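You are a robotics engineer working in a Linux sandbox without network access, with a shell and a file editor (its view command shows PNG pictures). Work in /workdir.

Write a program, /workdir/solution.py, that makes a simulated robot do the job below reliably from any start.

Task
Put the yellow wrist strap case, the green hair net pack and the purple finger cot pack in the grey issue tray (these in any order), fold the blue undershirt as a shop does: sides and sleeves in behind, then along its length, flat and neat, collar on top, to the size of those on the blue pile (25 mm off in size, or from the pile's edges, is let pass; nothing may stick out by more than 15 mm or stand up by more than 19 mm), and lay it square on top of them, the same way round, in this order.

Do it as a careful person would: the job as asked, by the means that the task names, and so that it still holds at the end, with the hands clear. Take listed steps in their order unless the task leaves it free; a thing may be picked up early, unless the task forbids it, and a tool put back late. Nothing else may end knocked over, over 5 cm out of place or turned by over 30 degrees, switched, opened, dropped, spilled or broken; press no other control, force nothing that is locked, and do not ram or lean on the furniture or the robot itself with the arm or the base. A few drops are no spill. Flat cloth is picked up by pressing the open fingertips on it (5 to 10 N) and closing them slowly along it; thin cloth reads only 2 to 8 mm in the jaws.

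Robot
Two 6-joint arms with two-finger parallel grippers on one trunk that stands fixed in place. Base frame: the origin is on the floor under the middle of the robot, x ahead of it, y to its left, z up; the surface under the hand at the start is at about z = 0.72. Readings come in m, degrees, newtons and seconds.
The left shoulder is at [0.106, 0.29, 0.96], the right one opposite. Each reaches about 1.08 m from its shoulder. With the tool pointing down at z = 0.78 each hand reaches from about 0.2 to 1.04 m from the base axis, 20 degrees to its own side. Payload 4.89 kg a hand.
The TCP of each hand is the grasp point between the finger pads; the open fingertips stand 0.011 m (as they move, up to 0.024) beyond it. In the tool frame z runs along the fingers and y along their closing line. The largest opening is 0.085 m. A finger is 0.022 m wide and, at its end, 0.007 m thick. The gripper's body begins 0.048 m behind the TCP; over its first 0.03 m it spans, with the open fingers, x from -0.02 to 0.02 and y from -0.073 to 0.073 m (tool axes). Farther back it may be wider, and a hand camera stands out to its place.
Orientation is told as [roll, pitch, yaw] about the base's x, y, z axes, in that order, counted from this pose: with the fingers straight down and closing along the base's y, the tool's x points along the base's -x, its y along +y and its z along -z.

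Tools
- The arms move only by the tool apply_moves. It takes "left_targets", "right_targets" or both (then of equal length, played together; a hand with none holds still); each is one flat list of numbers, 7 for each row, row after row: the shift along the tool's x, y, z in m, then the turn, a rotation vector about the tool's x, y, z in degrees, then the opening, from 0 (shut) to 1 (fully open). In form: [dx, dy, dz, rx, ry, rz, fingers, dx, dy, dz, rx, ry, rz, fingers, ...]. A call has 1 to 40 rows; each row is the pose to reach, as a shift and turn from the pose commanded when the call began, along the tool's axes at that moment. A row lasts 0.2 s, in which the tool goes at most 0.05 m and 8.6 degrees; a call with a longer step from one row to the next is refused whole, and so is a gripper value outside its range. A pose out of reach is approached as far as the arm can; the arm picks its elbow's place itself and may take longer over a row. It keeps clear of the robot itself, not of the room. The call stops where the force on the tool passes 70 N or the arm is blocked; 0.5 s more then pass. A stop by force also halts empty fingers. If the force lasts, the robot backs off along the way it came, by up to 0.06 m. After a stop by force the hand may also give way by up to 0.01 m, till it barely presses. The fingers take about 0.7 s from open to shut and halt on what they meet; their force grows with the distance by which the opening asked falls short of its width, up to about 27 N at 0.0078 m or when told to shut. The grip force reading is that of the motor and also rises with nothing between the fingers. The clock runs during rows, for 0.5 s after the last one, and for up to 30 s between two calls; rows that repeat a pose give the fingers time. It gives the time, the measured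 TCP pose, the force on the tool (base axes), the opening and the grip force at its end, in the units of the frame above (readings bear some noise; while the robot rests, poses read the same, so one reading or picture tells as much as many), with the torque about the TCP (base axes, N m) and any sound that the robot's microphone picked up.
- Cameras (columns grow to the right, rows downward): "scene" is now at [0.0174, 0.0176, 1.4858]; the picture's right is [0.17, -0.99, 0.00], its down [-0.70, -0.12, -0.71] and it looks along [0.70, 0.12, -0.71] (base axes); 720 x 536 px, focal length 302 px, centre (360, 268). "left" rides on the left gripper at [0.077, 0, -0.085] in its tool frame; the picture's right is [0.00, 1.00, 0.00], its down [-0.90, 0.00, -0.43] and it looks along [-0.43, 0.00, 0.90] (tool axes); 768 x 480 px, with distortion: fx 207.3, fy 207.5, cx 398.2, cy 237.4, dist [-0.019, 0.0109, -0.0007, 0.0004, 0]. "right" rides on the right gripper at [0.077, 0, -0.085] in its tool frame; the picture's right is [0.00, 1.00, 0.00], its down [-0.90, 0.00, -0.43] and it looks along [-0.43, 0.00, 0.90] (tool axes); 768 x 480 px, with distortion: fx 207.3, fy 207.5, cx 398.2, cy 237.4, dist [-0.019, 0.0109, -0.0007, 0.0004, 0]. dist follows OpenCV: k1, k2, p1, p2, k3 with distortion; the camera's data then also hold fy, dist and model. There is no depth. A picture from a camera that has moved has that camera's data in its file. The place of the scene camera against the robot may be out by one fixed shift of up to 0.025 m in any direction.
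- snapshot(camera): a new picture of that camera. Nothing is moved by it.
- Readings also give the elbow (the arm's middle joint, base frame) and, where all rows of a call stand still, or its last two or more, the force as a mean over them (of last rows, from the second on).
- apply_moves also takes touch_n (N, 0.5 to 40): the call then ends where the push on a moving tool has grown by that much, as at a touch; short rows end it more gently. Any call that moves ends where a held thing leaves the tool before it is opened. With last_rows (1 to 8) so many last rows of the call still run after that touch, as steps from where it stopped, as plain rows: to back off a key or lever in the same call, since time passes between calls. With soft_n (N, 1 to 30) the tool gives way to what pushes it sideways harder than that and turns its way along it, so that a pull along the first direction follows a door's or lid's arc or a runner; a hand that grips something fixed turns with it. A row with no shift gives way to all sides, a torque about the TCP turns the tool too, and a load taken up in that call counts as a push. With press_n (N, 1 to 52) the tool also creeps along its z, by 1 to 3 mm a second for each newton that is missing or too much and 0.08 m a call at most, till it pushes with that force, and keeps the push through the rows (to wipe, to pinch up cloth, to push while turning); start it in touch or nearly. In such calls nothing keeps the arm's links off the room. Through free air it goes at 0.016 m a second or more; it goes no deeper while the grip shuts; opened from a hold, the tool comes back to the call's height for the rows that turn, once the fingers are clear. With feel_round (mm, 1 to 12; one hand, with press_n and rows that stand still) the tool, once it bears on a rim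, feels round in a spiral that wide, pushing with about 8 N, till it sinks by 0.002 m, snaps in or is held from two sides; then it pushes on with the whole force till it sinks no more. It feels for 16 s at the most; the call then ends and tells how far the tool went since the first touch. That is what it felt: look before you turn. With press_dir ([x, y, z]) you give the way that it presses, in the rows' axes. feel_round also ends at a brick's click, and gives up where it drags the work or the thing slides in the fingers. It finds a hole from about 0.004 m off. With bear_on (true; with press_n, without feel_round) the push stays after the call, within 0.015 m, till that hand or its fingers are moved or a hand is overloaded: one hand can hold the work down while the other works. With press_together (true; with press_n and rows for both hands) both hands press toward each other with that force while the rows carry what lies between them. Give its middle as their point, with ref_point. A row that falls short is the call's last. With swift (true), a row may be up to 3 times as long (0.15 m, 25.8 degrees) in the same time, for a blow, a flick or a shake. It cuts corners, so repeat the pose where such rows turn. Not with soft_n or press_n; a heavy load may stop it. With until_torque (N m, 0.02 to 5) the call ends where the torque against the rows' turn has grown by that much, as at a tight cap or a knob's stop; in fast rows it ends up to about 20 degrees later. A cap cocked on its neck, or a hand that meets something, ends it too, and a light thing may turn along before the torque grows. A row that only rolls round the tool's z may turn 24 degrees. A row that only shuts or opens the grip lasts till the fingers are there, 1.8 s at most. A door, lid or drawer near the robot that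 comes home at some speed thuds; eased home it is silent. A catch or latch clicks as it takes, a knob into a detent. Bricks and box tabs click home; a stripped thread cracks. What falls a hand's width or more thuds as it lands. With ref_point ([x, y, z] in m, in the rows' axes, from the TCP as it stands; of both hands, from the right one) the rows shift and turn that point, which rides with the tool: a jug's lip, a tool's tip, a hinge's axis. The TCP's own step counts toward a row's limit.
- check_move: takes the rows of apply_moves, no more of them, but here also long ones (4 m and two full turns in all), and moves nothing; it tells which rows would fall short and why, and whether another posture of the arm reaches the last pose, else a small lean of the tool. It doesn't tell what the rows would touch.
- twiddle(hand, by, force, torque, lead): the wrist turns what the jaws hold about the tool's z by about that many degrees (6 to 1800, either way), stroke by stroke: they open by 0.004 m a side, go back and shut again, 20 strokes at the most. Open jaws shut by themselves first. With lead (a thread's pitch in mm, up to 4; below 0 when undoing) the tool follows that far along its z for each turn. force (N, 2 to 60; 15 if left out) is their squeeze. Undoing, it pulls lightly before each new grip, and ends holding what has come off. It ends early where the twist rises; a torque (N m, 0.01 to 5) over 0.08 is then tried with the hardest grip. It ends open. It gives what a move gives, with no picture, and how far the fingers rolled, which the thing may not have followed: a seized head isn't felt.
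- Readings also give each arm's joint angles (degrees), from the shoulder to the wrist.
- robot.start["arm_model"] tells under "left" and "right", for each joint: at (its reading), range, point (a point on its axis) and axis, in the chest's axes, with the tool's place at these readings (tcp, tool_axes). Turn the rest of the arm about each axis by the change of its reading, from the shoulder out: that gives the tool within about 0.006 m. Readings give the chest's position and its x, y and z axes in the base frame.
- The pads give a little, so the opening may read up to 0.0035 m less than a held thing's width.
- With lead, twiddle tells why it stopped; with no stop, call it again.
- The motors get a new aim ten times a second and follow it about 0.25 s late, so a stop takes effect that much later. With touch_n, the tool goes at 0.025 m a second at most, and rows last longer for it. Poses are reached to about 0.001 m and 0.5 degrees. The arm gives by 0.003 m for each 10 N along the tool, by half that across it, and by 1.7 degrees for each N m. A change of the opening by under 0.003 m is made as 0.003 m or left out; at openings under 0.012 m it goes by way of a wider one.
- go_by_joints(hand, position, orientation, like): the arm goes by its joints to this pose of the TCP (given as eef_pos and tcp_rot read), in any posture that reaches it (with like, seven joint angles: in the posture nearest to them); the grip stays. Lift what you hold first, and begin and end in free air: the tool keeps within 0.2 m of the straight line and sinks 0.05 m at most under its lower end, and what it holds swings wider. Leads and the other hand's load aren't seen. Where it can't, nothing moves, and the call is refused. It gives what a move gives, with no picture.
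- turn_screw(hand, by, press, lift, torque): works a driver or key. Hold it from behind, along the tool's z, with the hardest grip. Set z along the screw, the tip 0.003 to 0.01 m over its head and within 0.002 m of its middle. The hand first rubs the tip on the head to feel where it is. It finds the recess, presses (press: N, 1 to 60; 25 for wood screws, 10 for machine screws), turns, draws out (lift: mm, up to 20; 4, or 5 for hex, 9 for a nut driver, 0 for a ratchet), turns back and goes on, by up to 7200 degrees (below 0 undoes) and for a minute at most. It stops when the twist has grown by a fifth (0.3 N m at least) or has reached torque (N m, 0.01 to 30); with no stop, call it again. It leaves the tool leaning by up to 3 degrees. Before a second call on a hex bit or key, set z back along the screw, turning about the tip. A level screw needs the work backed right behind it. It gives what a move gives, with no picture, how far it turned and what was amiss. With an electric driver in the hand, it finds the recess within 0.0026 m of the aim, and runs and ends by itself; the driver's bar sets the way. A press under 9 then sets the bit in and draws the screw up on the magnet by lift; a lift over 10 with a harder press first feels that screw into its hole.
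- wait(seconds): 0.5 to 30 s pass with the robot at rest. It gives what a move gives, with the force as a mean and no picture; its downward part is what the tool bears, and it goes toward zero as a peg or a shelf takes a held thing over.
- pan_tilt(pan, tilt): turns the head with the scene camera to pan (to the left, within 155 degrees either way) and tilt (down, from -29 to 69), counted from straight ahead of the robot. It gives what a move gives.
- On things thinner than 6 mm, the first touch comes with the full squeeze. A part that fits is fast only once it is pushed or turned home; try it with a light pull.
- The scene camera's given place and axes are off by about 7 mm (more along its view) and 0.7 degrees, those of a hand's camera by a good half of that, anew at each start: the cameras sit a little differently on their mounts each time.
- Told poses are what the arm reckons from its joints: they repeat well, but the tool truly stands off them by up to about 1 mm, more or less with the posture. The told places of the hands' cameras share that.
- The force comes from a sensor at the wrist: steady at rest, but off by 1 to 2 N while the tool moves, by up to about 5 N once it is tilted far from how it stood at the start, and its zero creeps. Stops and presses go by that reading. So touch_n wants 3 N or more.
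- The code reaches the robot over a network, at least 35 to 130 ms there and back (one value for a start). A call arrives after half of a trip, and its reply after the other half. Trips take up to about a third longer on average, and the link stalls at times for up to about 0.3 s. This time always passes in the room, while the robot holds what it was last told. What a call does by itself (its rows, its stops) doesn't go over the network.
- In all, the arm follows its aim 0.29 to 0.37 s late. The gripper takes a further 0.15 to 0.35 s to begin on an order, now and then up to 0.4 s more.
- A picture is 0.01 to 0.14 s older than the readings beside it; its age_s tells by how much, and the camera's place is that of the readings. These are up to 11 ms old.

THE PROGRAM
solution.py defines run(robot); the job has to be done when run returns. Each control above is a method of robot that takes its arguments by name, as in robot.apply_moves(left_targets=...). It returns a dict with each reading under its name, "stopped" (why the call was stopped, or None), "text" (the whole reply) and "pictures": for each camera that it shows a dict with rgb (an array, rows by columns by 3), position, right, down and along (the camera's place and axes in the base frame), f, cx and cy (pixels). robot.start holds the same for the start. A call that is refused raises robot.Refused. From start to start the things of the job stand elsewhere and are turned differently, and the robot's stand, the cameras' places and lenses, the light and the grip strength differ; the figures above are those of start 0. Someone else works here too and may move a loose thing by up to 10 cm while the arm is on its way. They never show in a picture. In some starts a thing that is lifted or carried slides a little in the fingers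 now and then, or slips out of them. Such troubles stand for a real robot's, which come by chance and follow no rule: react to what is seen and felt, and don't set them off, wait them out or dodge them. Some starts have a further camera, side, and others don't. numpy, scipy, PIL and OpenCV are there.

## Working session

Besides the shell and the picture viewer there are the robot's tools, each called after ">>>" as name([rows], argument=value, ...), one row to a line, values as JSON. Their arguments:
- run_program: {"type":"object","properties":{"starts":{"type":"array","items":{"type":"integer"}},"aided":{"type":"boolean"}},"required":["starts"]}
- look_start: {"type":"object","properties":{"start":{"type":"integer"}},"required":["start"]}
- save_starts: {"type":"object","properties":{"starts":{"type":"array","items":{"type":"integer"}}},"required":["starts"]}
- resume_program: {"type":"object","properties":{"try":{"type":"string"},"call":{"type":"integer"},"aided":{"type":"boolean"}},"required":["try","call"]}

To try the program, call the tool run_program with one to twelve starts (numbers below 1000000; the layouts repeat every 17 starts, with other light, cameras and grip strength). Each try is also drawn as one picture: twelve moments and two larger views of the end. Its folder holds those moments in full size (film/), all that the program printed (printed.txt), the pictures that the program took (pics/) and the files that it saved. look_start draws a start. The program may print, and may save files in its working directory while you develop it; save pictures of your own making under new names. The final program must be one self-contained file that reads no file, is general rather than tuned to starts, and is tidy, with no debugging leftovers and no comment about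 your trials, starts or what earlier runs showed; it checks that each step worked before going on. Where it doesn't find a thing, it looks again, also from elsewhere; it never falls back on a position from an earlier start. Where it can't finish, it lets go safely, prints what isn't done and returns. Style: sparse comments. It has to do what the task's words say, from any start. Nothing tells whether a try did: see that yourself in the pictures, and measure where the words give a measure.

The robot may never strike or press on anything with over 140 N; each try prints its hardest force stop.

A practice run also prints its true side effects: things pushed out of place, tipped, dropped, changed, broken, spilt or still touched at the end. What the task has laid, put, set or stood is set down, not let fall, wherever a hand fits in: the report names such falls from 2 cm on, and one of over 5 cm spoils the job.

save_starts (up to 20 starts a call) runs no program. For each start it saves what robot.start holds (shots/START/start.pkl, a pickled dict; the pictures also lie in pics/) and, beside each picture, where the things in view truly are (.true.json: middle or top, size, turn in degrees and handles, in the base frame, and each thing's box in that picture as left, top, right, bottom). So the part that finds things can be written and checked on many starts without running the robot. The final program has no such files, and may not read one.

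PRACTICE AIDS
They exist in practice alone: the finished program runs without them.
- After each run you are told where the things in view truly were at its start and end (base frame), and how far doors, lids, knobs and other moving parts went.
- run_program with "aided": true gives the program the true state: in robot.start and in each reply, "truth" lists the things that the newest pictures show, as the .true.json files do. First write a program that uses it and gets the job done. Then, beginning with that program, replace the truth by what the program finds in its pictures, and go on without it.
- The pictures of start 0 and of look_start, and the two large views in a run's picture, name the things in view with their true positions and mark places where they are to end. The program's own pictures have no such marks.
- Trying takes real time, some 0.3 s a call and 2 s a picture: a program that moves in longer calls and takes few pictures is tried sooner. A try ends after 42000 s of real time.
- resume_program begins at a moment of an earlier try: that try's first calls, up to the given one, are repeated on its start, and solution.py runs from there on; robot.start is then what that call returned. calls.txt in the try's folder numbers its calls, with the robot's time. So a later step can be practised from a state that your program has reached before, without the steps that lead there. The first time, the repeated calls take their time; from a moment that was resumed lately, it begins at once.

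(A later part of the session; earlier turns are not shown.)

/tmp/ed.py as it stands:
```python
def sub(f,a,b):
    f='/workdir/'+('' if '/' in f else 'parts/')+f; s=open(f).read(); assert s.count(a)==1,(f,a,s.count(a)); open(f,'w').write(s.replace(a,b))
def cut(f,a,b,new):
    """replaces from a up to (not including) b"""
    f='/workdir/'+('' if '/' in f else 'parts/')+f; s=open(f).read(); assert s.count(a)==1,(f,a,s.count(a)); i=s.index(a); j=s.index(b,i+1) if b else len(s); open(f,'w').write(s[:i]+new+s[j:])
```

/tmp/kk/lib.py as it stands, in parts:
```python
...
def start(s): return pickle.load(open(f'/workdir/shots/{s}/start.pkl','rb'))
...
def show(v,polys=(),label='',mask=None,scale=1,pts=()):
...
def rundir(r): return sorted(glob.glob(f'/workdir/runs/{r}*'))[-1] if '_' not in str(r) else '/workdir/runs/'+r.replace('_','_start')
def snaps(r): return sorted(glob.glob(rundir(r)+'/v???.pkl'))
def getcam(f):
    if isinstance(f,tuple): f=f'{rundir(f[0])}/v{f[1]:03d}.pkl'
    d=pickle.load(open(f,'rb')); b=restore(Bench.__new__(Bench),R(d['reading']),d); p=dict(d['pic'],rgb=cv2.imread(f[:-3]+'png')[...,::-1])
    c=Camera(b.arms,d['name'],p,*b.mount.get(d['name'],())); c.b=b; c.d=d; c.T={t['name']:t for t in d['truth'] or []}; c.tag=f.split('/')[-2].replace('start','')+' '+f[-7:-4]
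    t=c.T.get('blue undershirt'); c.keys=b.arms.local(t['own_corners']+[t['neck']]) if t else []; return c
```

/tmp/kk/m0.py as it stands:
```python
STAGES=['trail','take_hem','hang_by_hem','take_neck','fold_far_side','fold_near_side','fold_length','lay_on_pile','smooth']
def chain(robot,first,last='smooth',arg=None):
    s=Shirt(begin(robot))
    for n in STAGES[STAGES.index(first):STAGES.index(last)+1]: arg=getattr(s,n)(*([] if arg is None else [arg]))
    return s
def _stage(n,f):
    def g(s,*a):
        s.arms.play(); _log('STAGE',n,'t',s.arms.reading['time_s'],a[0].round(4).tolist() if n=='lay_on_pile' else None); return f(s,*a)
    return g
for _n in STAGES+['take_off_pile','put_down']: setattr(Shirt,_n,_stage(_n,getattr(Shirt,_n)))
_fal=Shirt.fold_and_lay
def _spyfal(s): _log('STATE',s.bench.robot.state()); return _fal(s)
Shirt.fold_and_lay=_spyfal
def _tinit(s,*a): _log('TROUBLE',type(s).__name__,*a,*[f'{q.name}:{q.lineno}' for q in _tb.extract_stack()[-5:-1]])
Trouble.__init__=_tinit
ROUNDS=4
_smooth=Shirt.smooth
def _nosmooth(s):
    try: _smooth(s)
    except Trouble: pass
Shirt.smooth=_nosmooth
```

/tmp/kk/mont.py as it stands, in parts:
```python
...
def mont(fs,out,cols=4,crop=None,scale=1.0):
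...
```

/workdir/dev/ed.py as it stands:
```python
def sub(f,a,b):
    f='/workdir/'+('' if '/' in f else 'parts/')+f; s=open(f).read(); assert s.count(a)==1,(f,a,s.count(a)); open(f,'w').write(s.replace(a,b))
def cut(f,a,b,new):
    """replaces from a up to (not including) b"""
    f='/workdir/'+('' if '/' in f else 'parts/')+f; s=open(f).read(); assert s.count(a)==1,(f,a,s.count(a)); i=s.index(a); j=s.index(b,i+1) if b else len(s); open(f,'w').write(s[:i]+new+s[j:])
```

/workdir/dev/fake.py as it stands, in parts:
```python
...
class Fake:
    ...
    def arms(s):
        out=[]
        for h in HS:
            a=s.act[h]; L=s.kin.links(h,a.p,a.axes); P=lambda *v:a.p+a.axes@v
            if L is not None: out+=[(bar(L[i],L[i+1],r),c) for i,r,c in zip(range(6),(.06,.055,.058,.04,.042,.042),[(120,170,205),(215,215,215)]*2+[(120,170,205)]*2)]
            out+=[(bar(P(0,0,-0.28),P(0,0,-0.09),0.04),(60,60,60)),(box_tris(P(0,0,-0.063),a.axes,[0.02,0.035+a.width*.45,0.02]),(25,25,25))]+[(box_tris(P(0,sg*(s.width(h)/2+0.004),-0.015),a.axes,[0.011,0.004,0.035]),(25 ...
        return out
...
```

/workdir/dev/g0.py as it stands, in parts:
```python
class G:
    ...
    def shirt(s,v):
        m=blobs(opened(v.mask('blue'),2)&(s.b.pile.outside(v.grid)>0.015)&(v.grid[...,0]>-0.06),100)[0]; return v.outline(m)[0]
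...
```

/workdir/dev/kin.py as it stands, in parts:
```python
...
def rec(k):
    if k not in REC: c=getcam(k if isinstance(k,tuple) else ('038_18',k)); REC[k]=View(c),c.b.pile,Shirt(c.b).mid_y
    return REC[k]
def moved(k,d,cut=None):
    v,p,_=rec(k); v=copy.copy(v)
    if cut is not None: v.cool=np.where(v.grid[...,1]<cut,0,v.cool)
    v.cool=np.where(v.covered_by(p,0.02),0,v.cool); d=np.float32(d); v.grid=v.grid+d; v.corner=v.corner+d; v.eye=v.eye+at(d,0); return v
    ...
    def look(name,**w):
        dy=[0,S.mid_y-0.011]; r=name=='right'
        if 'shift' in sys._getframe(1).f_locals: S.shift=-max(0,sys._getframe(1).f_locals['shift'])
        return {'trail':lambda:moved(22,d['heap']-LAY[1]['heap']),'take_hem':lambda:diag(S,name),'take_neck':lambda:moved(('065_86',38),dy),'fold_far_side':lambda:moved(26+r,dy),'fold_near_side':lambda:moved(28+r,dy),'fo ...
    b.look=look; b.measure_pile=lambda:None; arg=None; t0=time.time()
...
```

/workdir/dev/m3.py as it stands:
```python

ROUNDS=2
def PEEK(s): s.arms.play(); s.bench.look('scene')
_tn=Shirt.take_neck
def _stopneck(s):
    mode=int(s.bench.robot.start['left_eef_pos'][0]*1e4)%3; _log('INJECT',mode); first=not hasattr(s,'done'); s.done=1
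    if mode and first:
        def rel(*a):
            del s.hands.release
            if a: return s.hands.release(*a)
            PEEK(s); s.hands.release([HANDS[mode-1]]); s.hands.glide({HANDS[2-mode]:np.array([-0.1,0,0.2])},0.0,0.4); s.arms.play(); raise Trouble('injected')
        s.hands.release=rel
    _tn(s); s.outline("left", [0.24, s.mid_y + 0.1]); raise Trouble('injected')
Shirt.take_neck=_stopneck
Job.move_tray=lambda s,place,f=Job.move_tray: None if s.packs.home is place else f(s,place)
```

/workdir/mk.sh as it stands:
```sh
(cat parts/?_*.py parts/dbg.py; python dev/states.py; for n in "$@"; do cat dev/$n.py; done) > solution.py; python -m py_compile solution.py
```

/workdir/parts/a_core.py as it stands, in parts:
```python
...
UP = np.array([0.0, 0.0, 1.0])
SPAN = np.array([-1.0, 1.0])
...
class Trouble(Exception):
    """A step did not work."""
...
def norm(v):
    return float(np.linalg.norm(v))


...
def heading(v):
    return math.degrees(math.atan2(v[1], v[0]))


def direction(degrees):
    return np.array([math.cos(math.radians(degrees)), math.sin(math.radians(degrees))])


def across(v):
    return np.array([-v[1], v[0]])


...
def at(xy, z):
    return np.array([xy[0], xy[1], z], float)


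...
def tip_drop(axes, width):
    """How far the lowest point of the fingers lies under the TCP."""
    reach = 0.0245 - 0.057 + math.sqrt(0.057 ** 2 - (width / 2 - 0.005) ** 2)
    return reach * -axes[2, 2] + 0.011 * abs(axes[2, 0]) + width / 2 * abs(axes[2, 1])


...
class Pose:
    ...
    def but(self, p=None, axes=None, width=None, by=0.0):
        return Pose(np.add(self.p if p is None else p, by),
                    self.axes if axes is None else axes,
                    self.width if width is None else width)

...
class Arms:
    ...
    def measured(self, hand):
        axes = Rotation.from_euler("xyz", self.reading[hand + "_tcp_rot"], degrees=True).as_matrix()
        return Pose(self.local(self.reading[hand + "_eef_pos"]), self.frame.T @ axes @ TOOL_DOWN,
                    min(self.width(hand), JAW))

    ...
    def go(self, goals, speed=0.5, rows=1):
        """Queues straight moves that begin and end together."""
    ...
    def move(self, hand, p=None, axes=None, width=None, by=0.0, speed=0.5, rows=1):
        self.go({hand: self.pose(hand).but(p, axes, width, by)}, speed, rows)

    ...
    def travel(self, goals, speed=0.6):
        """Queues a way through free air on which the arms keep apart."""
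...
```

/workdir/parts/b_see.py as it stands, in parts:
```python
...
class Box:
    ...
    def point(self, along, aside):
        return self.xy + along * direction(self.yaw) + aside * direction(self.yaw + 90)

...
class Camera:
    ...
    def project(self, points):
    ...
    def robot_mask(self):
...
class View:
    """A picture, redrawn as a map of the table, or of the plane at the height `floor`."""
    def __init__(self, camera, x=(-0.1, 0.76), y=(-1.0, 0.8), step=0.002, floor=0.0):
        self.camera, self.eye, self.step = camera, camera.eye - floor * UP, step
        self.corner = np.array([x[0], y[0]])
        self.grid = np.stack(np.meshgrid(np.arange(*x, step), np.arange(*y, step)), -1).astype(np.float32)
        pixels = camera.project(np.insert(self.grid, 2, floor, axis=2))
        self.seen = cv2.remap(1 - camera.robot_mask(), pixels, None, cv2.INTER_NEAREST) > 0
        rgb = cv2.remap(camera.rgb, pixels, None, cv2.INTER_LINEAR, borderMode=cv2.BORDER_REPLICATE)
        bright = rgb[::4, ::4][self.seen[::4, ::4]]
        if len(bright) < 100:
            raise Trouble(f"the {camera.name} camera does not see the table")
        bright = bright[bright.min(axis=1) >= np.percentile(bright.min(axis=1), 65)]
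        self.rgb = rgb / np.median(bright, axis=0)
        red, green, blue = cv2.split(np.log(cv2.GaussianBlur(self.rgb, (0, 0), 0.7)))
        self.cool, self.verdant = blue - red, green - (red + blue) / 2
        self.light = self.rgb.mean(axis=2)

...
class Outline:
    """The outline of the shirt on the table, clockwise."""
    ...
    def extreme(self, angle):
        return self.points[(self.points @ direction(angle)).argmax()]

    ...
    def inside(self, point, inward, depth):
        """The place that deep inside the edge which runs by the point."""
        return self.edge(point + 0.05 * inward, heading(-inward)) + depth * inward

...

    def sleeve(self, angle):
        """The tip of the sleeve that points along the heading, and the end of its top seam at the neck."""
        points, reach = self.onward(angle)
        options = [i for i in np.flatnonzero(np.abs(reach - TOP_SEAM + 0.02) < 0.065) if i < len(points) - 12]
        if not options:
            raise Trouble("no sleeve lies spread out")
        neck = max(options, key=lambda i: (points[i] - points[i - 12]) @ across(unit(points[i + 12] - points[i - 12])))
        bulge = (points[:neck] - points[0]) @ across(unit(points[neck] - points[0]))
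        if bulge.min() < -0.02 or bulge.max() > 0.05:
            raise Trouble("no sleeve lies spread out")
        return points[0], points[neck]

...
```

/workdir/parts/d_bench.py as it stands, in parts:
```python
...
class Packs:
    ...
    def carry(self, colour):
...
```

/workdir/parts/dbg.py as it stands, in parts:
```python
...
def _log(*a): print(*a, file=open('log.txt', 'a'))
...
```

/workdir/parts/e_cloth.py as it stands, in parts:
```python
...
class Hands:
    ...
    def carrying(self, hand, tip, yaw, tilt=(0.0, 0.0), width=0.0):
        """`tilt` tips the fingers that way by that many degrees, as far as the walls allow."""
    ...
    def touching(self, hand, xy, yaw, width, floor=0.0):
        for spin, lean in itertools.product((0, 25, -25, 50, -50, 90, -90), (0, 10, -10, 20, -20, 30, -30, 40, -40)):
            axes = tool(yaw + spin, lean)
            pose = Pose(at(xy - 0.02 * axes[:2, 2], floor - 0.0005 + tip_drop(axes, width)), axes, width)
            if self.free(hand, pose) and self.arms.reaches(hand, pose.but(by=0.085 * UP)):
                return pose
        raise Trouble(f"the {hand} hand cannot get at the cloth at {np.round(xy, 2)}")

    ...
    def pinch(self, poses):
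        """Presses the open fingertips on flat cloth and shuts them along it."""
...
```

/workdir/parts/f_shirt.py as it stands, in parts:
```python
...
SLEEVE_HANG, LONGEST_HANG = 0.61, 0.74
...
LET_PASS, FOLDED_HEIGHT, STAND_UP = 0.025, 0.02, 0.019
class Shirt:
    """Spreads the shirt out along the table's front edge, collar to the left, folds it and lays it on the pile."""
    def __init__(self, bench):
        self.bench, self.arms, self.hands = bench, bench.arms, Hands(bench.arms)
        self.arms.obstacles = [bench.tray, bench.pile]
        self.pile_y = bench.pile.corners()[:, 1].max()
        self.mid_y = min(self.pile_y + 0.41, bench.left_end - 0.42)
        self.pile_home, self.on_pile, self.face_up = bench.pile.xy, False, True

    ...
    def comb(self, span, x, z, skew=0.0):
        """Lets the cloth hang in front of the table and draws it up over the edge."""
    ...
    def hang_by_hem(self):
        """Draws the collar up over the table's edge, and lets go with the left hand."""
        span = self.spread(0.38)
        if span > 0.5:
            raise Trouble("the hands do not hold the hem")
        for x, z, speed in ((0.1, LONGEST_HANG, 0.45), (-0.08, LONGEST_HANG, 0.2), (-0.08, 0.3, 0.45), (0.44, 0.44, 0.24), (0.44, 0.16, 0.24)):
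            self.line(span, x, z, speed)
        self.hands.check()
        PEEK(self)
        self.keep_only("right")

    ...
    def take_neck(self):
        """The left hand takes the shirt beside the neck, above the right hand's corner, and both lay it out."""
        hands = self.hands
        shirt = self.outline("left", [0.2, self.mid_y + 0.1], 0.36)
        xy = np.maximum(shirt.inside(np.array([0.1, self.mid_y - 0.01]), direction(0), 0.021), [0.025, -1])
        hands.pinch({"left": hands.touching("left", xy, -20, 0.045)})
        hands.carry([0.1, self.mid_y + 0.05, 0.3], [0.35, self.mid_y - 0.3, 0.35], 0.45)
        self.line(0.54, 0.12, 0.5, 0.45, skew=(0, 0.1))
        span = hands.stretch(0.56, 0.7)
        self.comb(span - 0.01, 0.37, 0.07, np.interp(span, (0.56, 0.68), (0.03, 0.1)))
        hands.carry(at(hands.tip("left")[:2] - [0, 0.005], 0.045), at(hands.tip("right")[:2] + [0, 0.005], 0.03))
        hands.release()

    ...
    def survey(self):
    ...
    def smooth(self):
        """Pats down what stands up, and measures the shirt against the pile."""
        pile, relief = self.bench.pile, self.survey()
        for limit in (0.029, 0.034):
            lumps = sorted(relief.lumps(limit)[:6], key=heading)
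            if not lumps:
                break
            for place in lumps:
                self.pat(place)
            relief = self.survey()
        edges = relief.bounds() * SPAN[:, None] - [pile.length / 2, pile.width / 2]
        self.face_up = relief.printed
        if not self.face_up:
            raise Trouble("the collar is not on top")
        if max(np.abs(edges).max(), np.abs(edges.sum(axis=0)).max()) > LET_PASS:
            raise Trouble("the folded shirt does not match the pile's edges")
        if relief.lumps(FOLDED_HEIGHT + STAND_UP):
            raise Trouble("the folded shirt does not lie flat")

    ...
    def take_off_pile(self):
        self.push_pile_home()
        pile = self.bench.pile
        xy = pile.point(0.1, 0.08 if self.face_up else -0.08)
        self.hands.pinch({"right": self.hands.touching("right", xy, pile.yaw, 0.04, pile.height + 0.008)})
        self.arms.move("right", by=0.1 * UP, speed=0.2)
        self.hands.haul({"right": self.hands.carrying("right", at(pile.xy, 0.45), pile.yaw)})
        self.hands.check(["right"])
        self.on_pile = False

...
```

View /workdir/v/b.png

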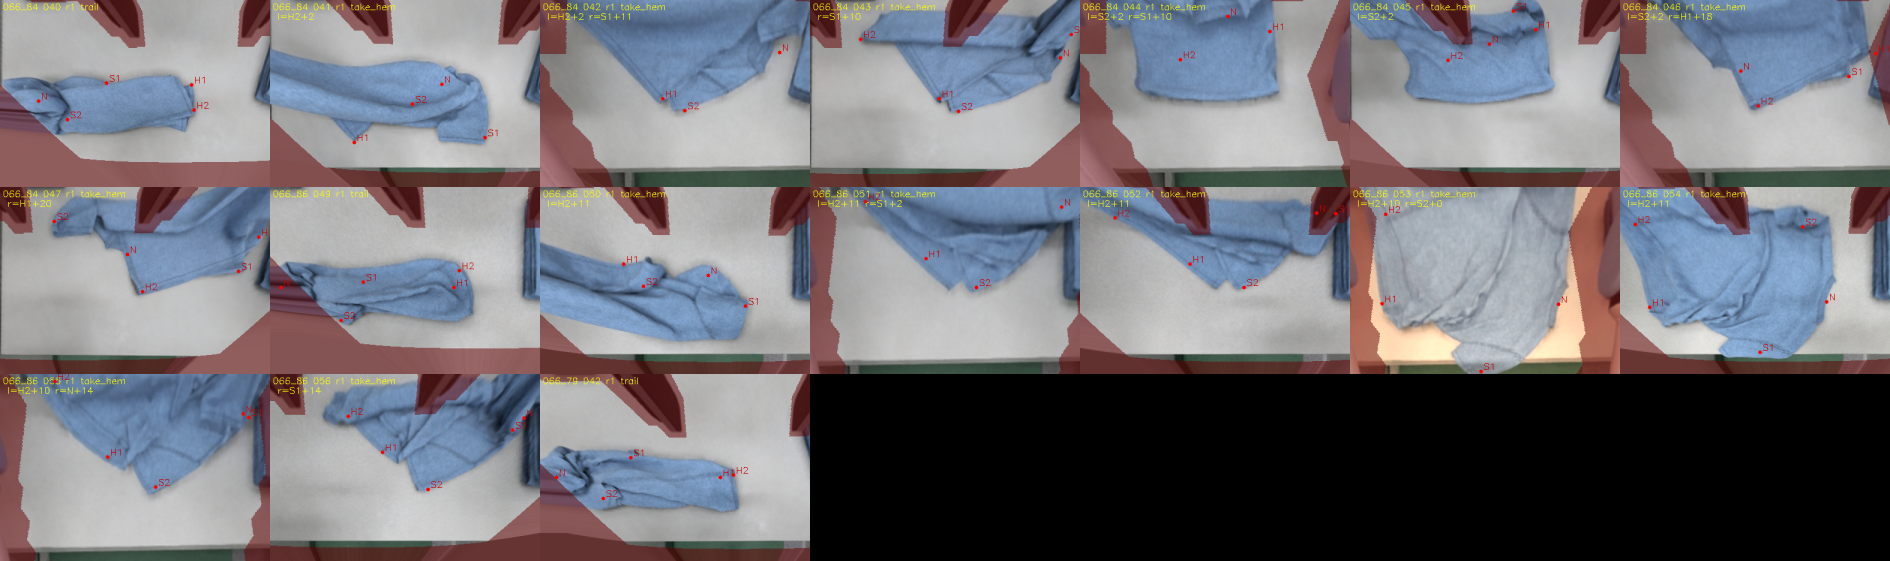

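```bash
cd /workdir/dev && python - <<'E'
from ed import *
sub('b_see.py','''        bright = bright[bright.min(axis=1) >= np.percentile(bright.min(axis=1), 65)]
        self.rgb = rgb / np.median(bright, axis=0)
''','''        bright = bright[bright[:, 0] * 1.2 > np.percentile(bright[:, 0] / bright[:, 2], 88) * bright[:, 2]]
        bright = bright[bright.min(axis=1) >= np.percentile(bright.min(axis=1), 65)]
        self.rgb = rgb / np.median(bright, axis=0)
''')
sub('b_see.py','''    def sleeve(self, angle):''','''    def collar(self):
        """The right and the left end of a collar that points to the robot."""
        for angle in sorted(range(-30, 31, 3), key=abs):
            right, left = self.extreme(188 + angle), self.extreme(172 + angle)
            if 0.115 < norm(left - right) < 0.16:
                return right, left
        raise Trouble("the collar does not lie free")

    def sleeve(self, angle):''')
cut('f_shirt.py','''        xy = np.maximum(shirt.inside(np.array([0.1, self''','''        hands.carry([0.1, self.mid_y + 0.05''','''        right, left = shirt.collar()
        seam = direction(heading(right - left) + 22)
        xy = shirt.inside(right + 0.035 * seam, across(seam), 0.021)
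        hands.pinch({"left": hands.touching("left", xy, heading(right - left) + 80, 0.045)})
''')
sub('f_shirt.py','''for x, z, speed in ((0.1, LONGEST_HANG, 0.45), (-0.08, LONGEST_HANG, 0.2), (-0.08, 0.3, 0.45), (0.44, 0.44, 0.24), (0.44, 0.16, 0.24)):''',
'''for x, z, speed in ((0.1, LONGEST_HANG, 0.45), (-0.08, LONGEST_HANG, 0.2), (-0.08, 0.4, 0.4), (-0.08, 0.25, 0.15),
                            (0.44, 0.43, 0.24), (0.44, 0.16, 0.24)):''')
sub('f_shirt.py','''        PEEK(self)
''','')
sub('f_shirt.py','self.comb(span - 0.01, 0.37, 0.07,','self.comb(span - 0.01, 0.38, 0.07,')
E
cat > t1.py <<'E'
from lib import *
import re
def white(c,new,**w):
    g=np.stack(np.meshgrid(np.arange(*w.get('x',(-.1,.76)),w.get('s',.008)),np.arange(*w.get('y',(-1,.8)),w.get('s',.008))),-1).astype(np.float32); px=c.project(np.insert(g,2,0,axis=2))
    b=cv2.remap(c.rgb,px,None,cv2.INTER_LINEAR)[cv2.remap(1-c.robot_mask(),px,None,cv2.INTER_NEAREST)>0]
    if len(b)<100: return np.ones(3)
    if new: b=b[b[:,0]*1.2>np.percentile(b[:,0]/b[:,2],88)*b[:,2]]
    return np.median(b[b.min(1)>=np.percentile(b.min(1),65)],0)
for r in ('066_86','066_83','066_80','066_77'):
    o=[]
    for f in snaps(r)[4:]:
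        c=getcam(f); W=[{}]
        if c.name!='scene': p=c.b.arms.measured(c.name).p; W.append(dict(x=p[0]+SPAN*.1,y=p[1]+SPAN*.1,s=.004))
        for i,w in enumerate(W):
            q=white(c,1,**w)/white(c,0,**w)
            if np.abs(q-1).max()>0.06 and (not i or p[2]<0.15): o.append('%s%s/%d:%s'%(f[-7:-4],c.name[0],i,q.round(2)))
    print(r,*o)
E
python t1.py | cut -c1-900
```

```text
066_86 021l/1:[1.01 0.89 0.39] 042s/0:[1.08 1.07 1.06] 045s/0:[1.07 1.07 1.07] 053s/0:[1.07 1.07 1.06]
066_83 029l/1:[0.94 0.83 0.5 ] 047s/0:[1.07 1.07 1.06] 049s/0:[1.08 1.08 1.09]
066_80 021l/1:[1.03 0.89 0.36] 026l/1:[1.1  1.11 1.13] 033s/0:[1.07 1.07 1.06] 036s/0:[1.09 1.09 1.09] 042s/0:[1.06 1.06 1.06] 047s/0:[1.09 1.09 1.09]
066_77 019l/1:[0.85 0.73 0.37] 036s/0:[1.06 1.07 1.06] 039s/0:[1.09 1.09 1.09] 047s/0:[1.07 1.07 1.07] 050s/0:[1.07 1.07 1.07]
```

```bash
cd /workdir/dev && python - <<'E'
from ed import *
sub('b_see.py','''        bright = bright[bright[:, 0] * 1.2 > np.percentile(bright[:, 0] / bright[:, 2], 88) * bright[:, 2]]
''','')
sub('dev/kin.py',"'take_neck':lambda:moved(('065_86',38),dy)","'take_neck':lambda:moved(('066_85',41),[0,S.mid_y-rec(('066_85',41))[2]+float(os.environ.get('DY',0))])")
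E
cat > t1.py <<'E'
from lib import *
import re
ims=[]
for d in sorted(glob.glob('/workdir/runs/066_*')):
    for t in open(d+'/log.txt').read().split('STAGE take_neck')[1:]:
        c=getcam(d+'/v%s.pkl'%re.findall(r'snap v(\d+)',t)[0]); shirt=Outline(View(c),c.b.pile)
        try:
            right,left=shirt.collar(); seam = direction(heading(right - left) + 22); xy = shirt.inside(right + 0.035 * seam, across(seam), 0.021)
        except Trouble as e: print(c.tag,e); continue
        ims.append(show(View(c,x=(0.04,0.3),y=(right[1]-0.2,right[1]+0.3)),[[right,left]],'%.3f %.2f'%(norm(right-left),xy[1]-Shirt(c.b).mid_y),pts=[xy]))
mont(ims,'/workdir/v/b.png',7,scale=0.8)
E
python t1.py; ROUTE=a LAST=4 python kin.py | cut -c1-400
```

```text
(no output)
```

View /workdir/v/b.png

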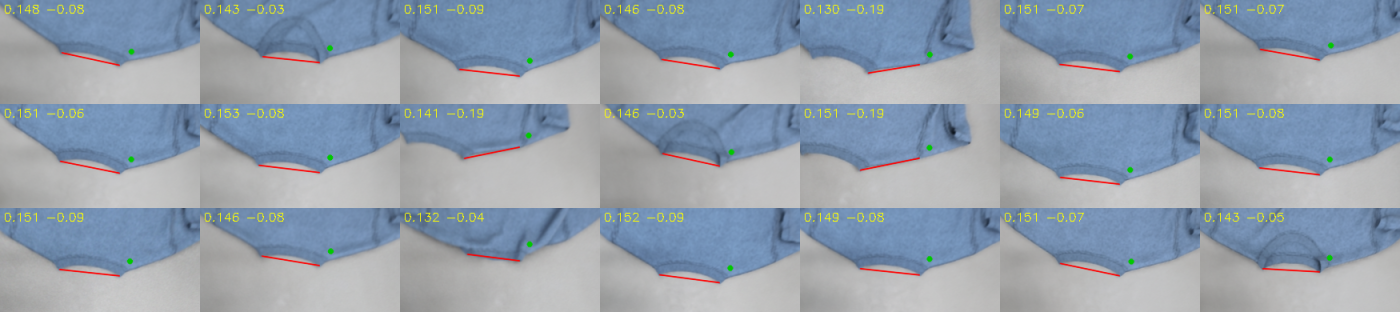

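```bash
cd /workdir/dev && python - <<'E'
from ed import *
sub('b_see.py','''        for angle in sorted(range(-30, 31, 3), key=abs):
            right, left = self.extreme(188 + angle), self.extreme(172 + angle)
            if 0.115 < norm(left - right) < 0.16:''','''        axis = heading(self.extreme(128) - self.extreme(222)) + 90
        for off in (0, 4, -4, 8, -8):
            right, left = self.extreme(axis + off + 9), self.extreme(axis + off - 9)
            if 0.11 < norm(left - right) < 0.17:''')
E
python t1.py
```

```text
(no output)
```

View /workdir/v/b.png

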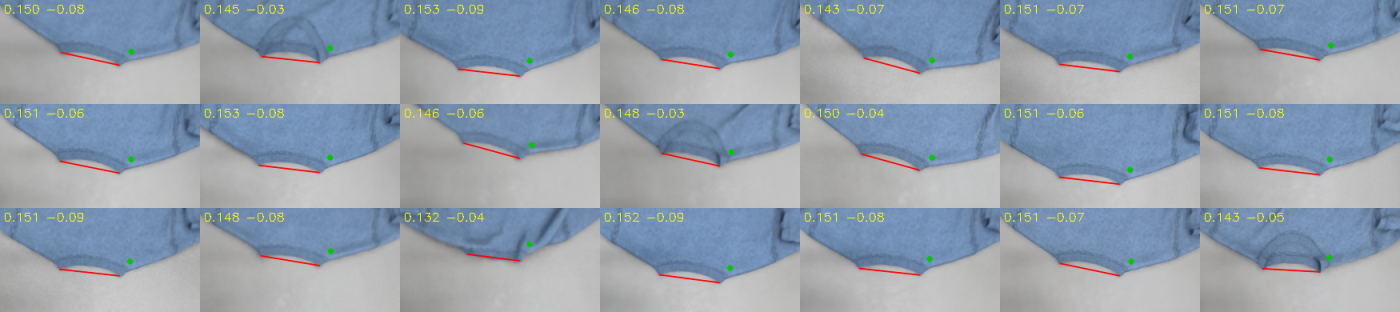

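```bash
cd /workdir/dev && DY=-0.04 ROUTE=a LAST=4 python kin.py | cut -c1-400; cat fin.py; python fin.py 065_77,065_83,065_84,065_85,065_86,065_87,065_88 last
```

```text
"""fin.py run[,run] [last]: reliefs"""
from lib import *
import re
ims=[]
for r in sys.argv[1].split(','):
  K=re.findall(r'SURVEY (\d+)',open(rundir(r)+'/log.txt').read())
  for k in ([K[0],K[-1]][:len(K)] if sys.argv[2:] else K):
    cams=[getcam((r,int(k)-i)) for i in (2,1,0)]; c=cams[1]; p=c.b.pile; t0=time.time()
    try: R_=Relief(cams,p)
    except Trouble as e: print(r,k,e); continue
    Z=R_.height; xy=p.point(R_.cells[...,:1],R_.cells[...,1:]); a=np.uint8(cv2.remap(c.rgb,c.project(np.insert(xy,2,p.height+0.012,axis=2)),None,1).clip(0,255))[::-1,::-1,::-1].copy()
    im=cv2.applyColorMap(np.uint8((Z/0.05).clip(0,1)*255),cv2.COLORMAP_JET); im[~R_.cloth]=0; im=im[::-1,::-1].copy(); q=np.percentile(Z[~grown(~R_.cloth,4)],[10,50,90,100])*1000
    for i in (a,im): cv2.rectangle(i,*[tuple(int(v/R_.STEP) for v in (0.19+s*p.width/2,0.23+s*p.length/2)) for s in (-1,1)],(0,0,255),1)
    t=c.T.get('blue undershirt'); cv2.putText(a,c.tag+(' top %d'%((t['top_z']-0.779)*1000+.5) if t else ''),(4,16),0,0.5,(0,0,255),1); cv2.putText(im,'%d %d %d %d'%tuple(q.round()),(4,16),0,0.5,(255,255,255),1); ims+=[a,im]
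    print(r,k,'out near,right / far,left',((R_.bounds()*SPAN[:,None]-[p.length/2,p.width/2])*1000).round().tolist(),'%.1fs'%(time.time()-t0))
mont(ims,'/workdir/v/a.png',6 if len(ims)%8 else 8,scale=0.8 if len(ims)%8 else 0.7)
065_77 48 out near,right / far,left [[-9.0, 4.0], [-10.0, 3.0]] 1.1s
065_77 54 out near,right / far,left [[-8.0, 8.0], [-10.0, 4.0]] 1.0s
065_83 52 out near,right / far,left [[-18.0, 3.0], [-5.0, -5.0]] 1.0s
065_83 58 out near,right / far,left [[-16.0, 1.0], [-3.0, -2.0]] 1.0s
065_84 48 out near,right / far,left [[-15.0, 3.0], [-3.0, -7.0]] 1.0s
065_84 54 out near,right / far,left [[-15.0, 5.0], [-1.0, -8.0]] 1.0s
065_85 78 out near,right / far,left [[-1.0, -2.0], [-13.0, 5.0]] 1.0s
065_85 84 out near,right / far,left [[1.0, -1.0], [-13.0, 5.0]] 1.0s
065_86 80 out near,right / far,left [[-11.0, 10.0], [-1.0, 2.0]] 1.0s
065_86 86 out near,right / far,left [[-10.0, 10.0], [-2.0, 2.0]] 1.0s
065_87 52 out near,right / far,left [[-16.0, -1.0], [-9.0, -2.0]] 1.0s
065_87 58 out near,right / far,left [[-13.0, -3.0], [-9.0, -1.0]] 1.0s
065_88 66 out near,right / far,left [[-14.0, 11.0], [-1.0, 1.0]] 1.0s
065_88 72 out near,right / far,left [[-14.0, 11.0], [-1.0, 1.0]] 1.0s
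```

View /workdir/v/a.png

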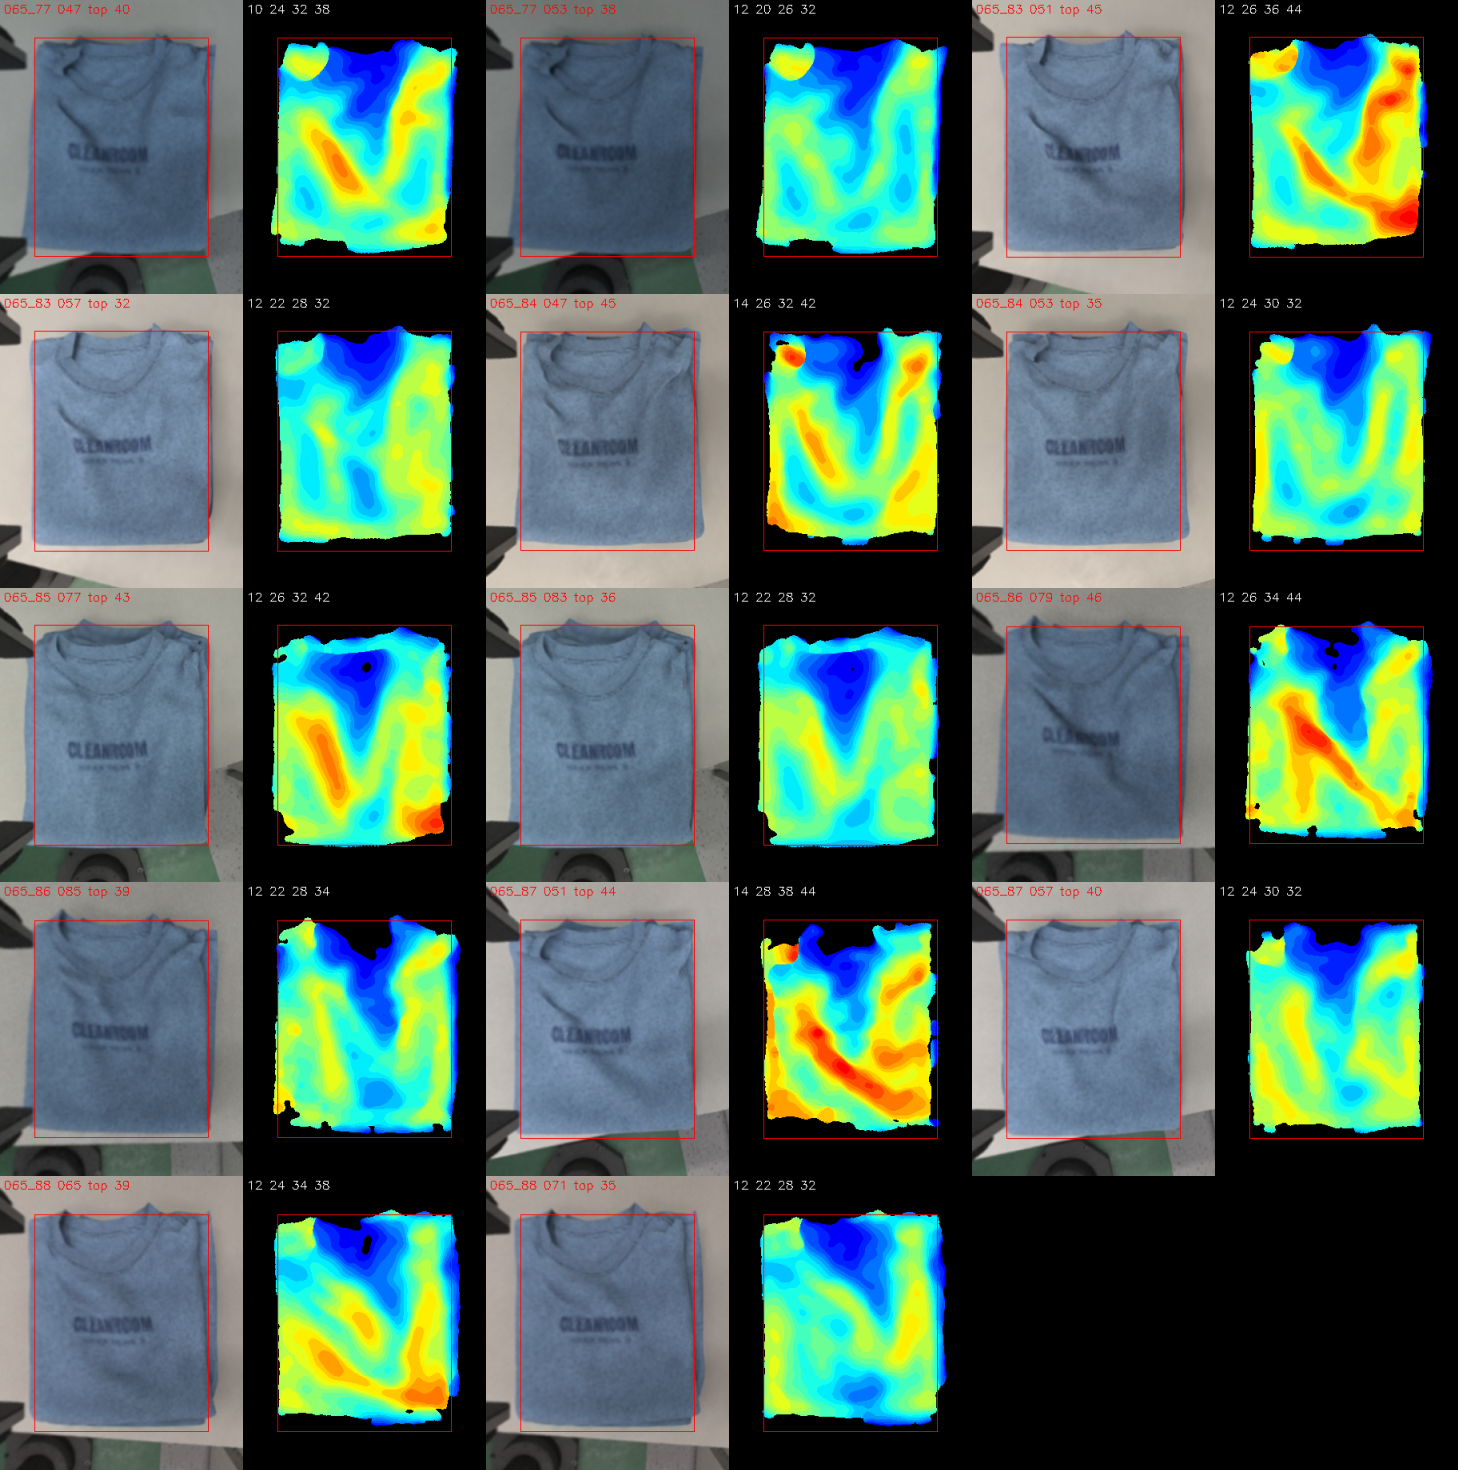

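```bash
cd /workdir/dev && cat > t1.py <<'E'
from lib import *
import re
ims=[]
for r in sys.argv[1].split(','):
  K=re.findall(r'SURVEY (\d+)',open(rundir(r)+'/log.txt').read())
  for k in (K[0],K[-1]):
    for i in (2,1,0):
        c=getcam((r,int(k)-i)); p=c.b.pile; cells=np.moveaxis(np.mgrid[0.2:0.06:-0.0006,0.16:0:-0.0006],0,-1)
        a=cv2.remap(np.float32(c.picture['rgb']),c.project(np.insert(p.point(cells[...,:1],cells[...,1:]),2,p.height+0.015,axis=2)),None,cv2.INTER_CUBIC); a=np.uint8((a*150/np.median(a[...,1])).clip(0,255))[...,::-1].copy()
        cv2.putText(a,c.tag,(4,16),0,0.5,(0,0,255),1); cv2.drawMarker(a,(133,83),(0,0,255),0,8); ims.append(a)
mont(ims,'/workdir/v/a.png',6,scale=1)
E
python t1.py 065_77,065_86,065_87
```

```text
(no output)
```

View /workdir/v/a.png

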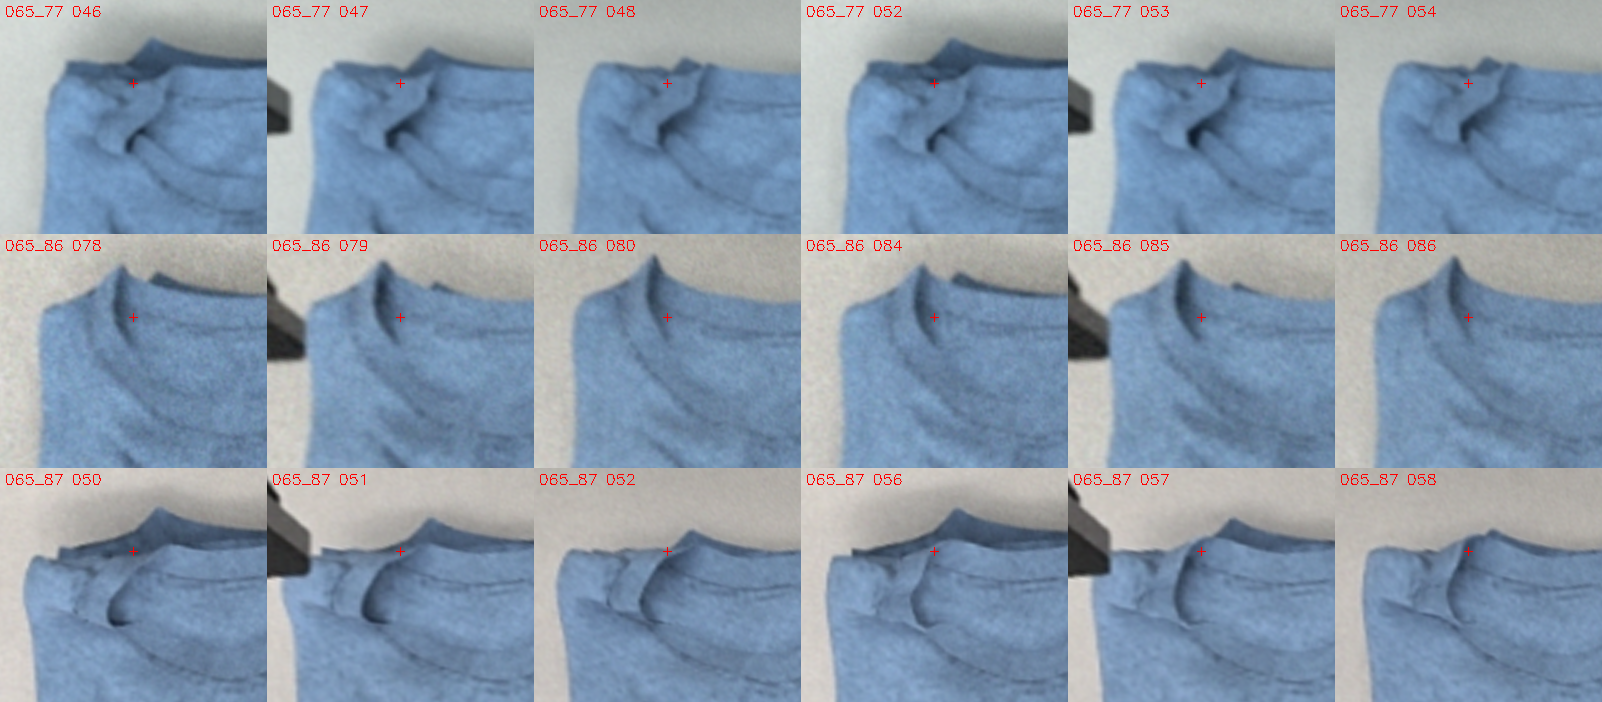

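```bash
cd /workdir/dev && python - <<'E'
from ed import *
sub('f_shirt.py','''        self.face_up = relief.printed
        if not self.face_up:''','''        edges[0, 0] += FOLDED_HEIGHT / 2  # the fold bulges out beyond the top face
        if not relief.printed:''')
sub('f_shirt.py','self.pile_home, self.on_pile, self.face_up = bench.pile.xy, False, True','self.pile_home, self.on_pile = bench.pile.xy, False')
sub('f_shirt.py','''        xy = pile.point(0.1, 0.08 if self.face_up else -0.08)
        self.hands.pinch({"right": self.hands.touching("right", xy, pile.yaw, 0.04, pile.height + 0.008)})''','''        self.hands.pinch({"right": self.hands.touching("right", pile.point(0.125, 0), pile.yaw, 0.045, pile.height + 0.004)})''')
open('m3.py','w').write('''
ROUNDS=3
def stroke(self,a,b,z):
    arms, pile = self.arms, self.bench.pile
    pose = self.hands.carrying("right", at(pile.point(*a), pile.height), pile.yaw + 90)
    pose = pose.but(at(pose.p, tip_drop(pose.axes, pose.width) + pile.height + z))
    arms.move("right", width=0.0)
    arms.travel({"right": pose.but(by=0.045 * UP)})
    arms.go({"right": pose}, 0.12)
    arms.move("right")
    arms.move("right", by=at(pile.point(*b)-pile.point(*a),0),speed=0.06)
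    arms.move("right")
    arms.move("right", by=0.045 * UP)
_sm2=Shirt.smooth
def _more(s):
    _sm2(s); mode=int(s.bench.robot.start['left_eef_pos'][0]*1e4)%2; _log('INJECT',mode)
    for a in [((0.146,0.085),(0.157,0.085),0.006),((0.115,0.085),(0.185,0.085),0.016)][::1-2*mode]:
        stroke(s,*a); s.survey()
Shirt.smooth=_more
''')
E
cd .. && sh mk.sh m0 m3 m1
```

```text
(no output)
```

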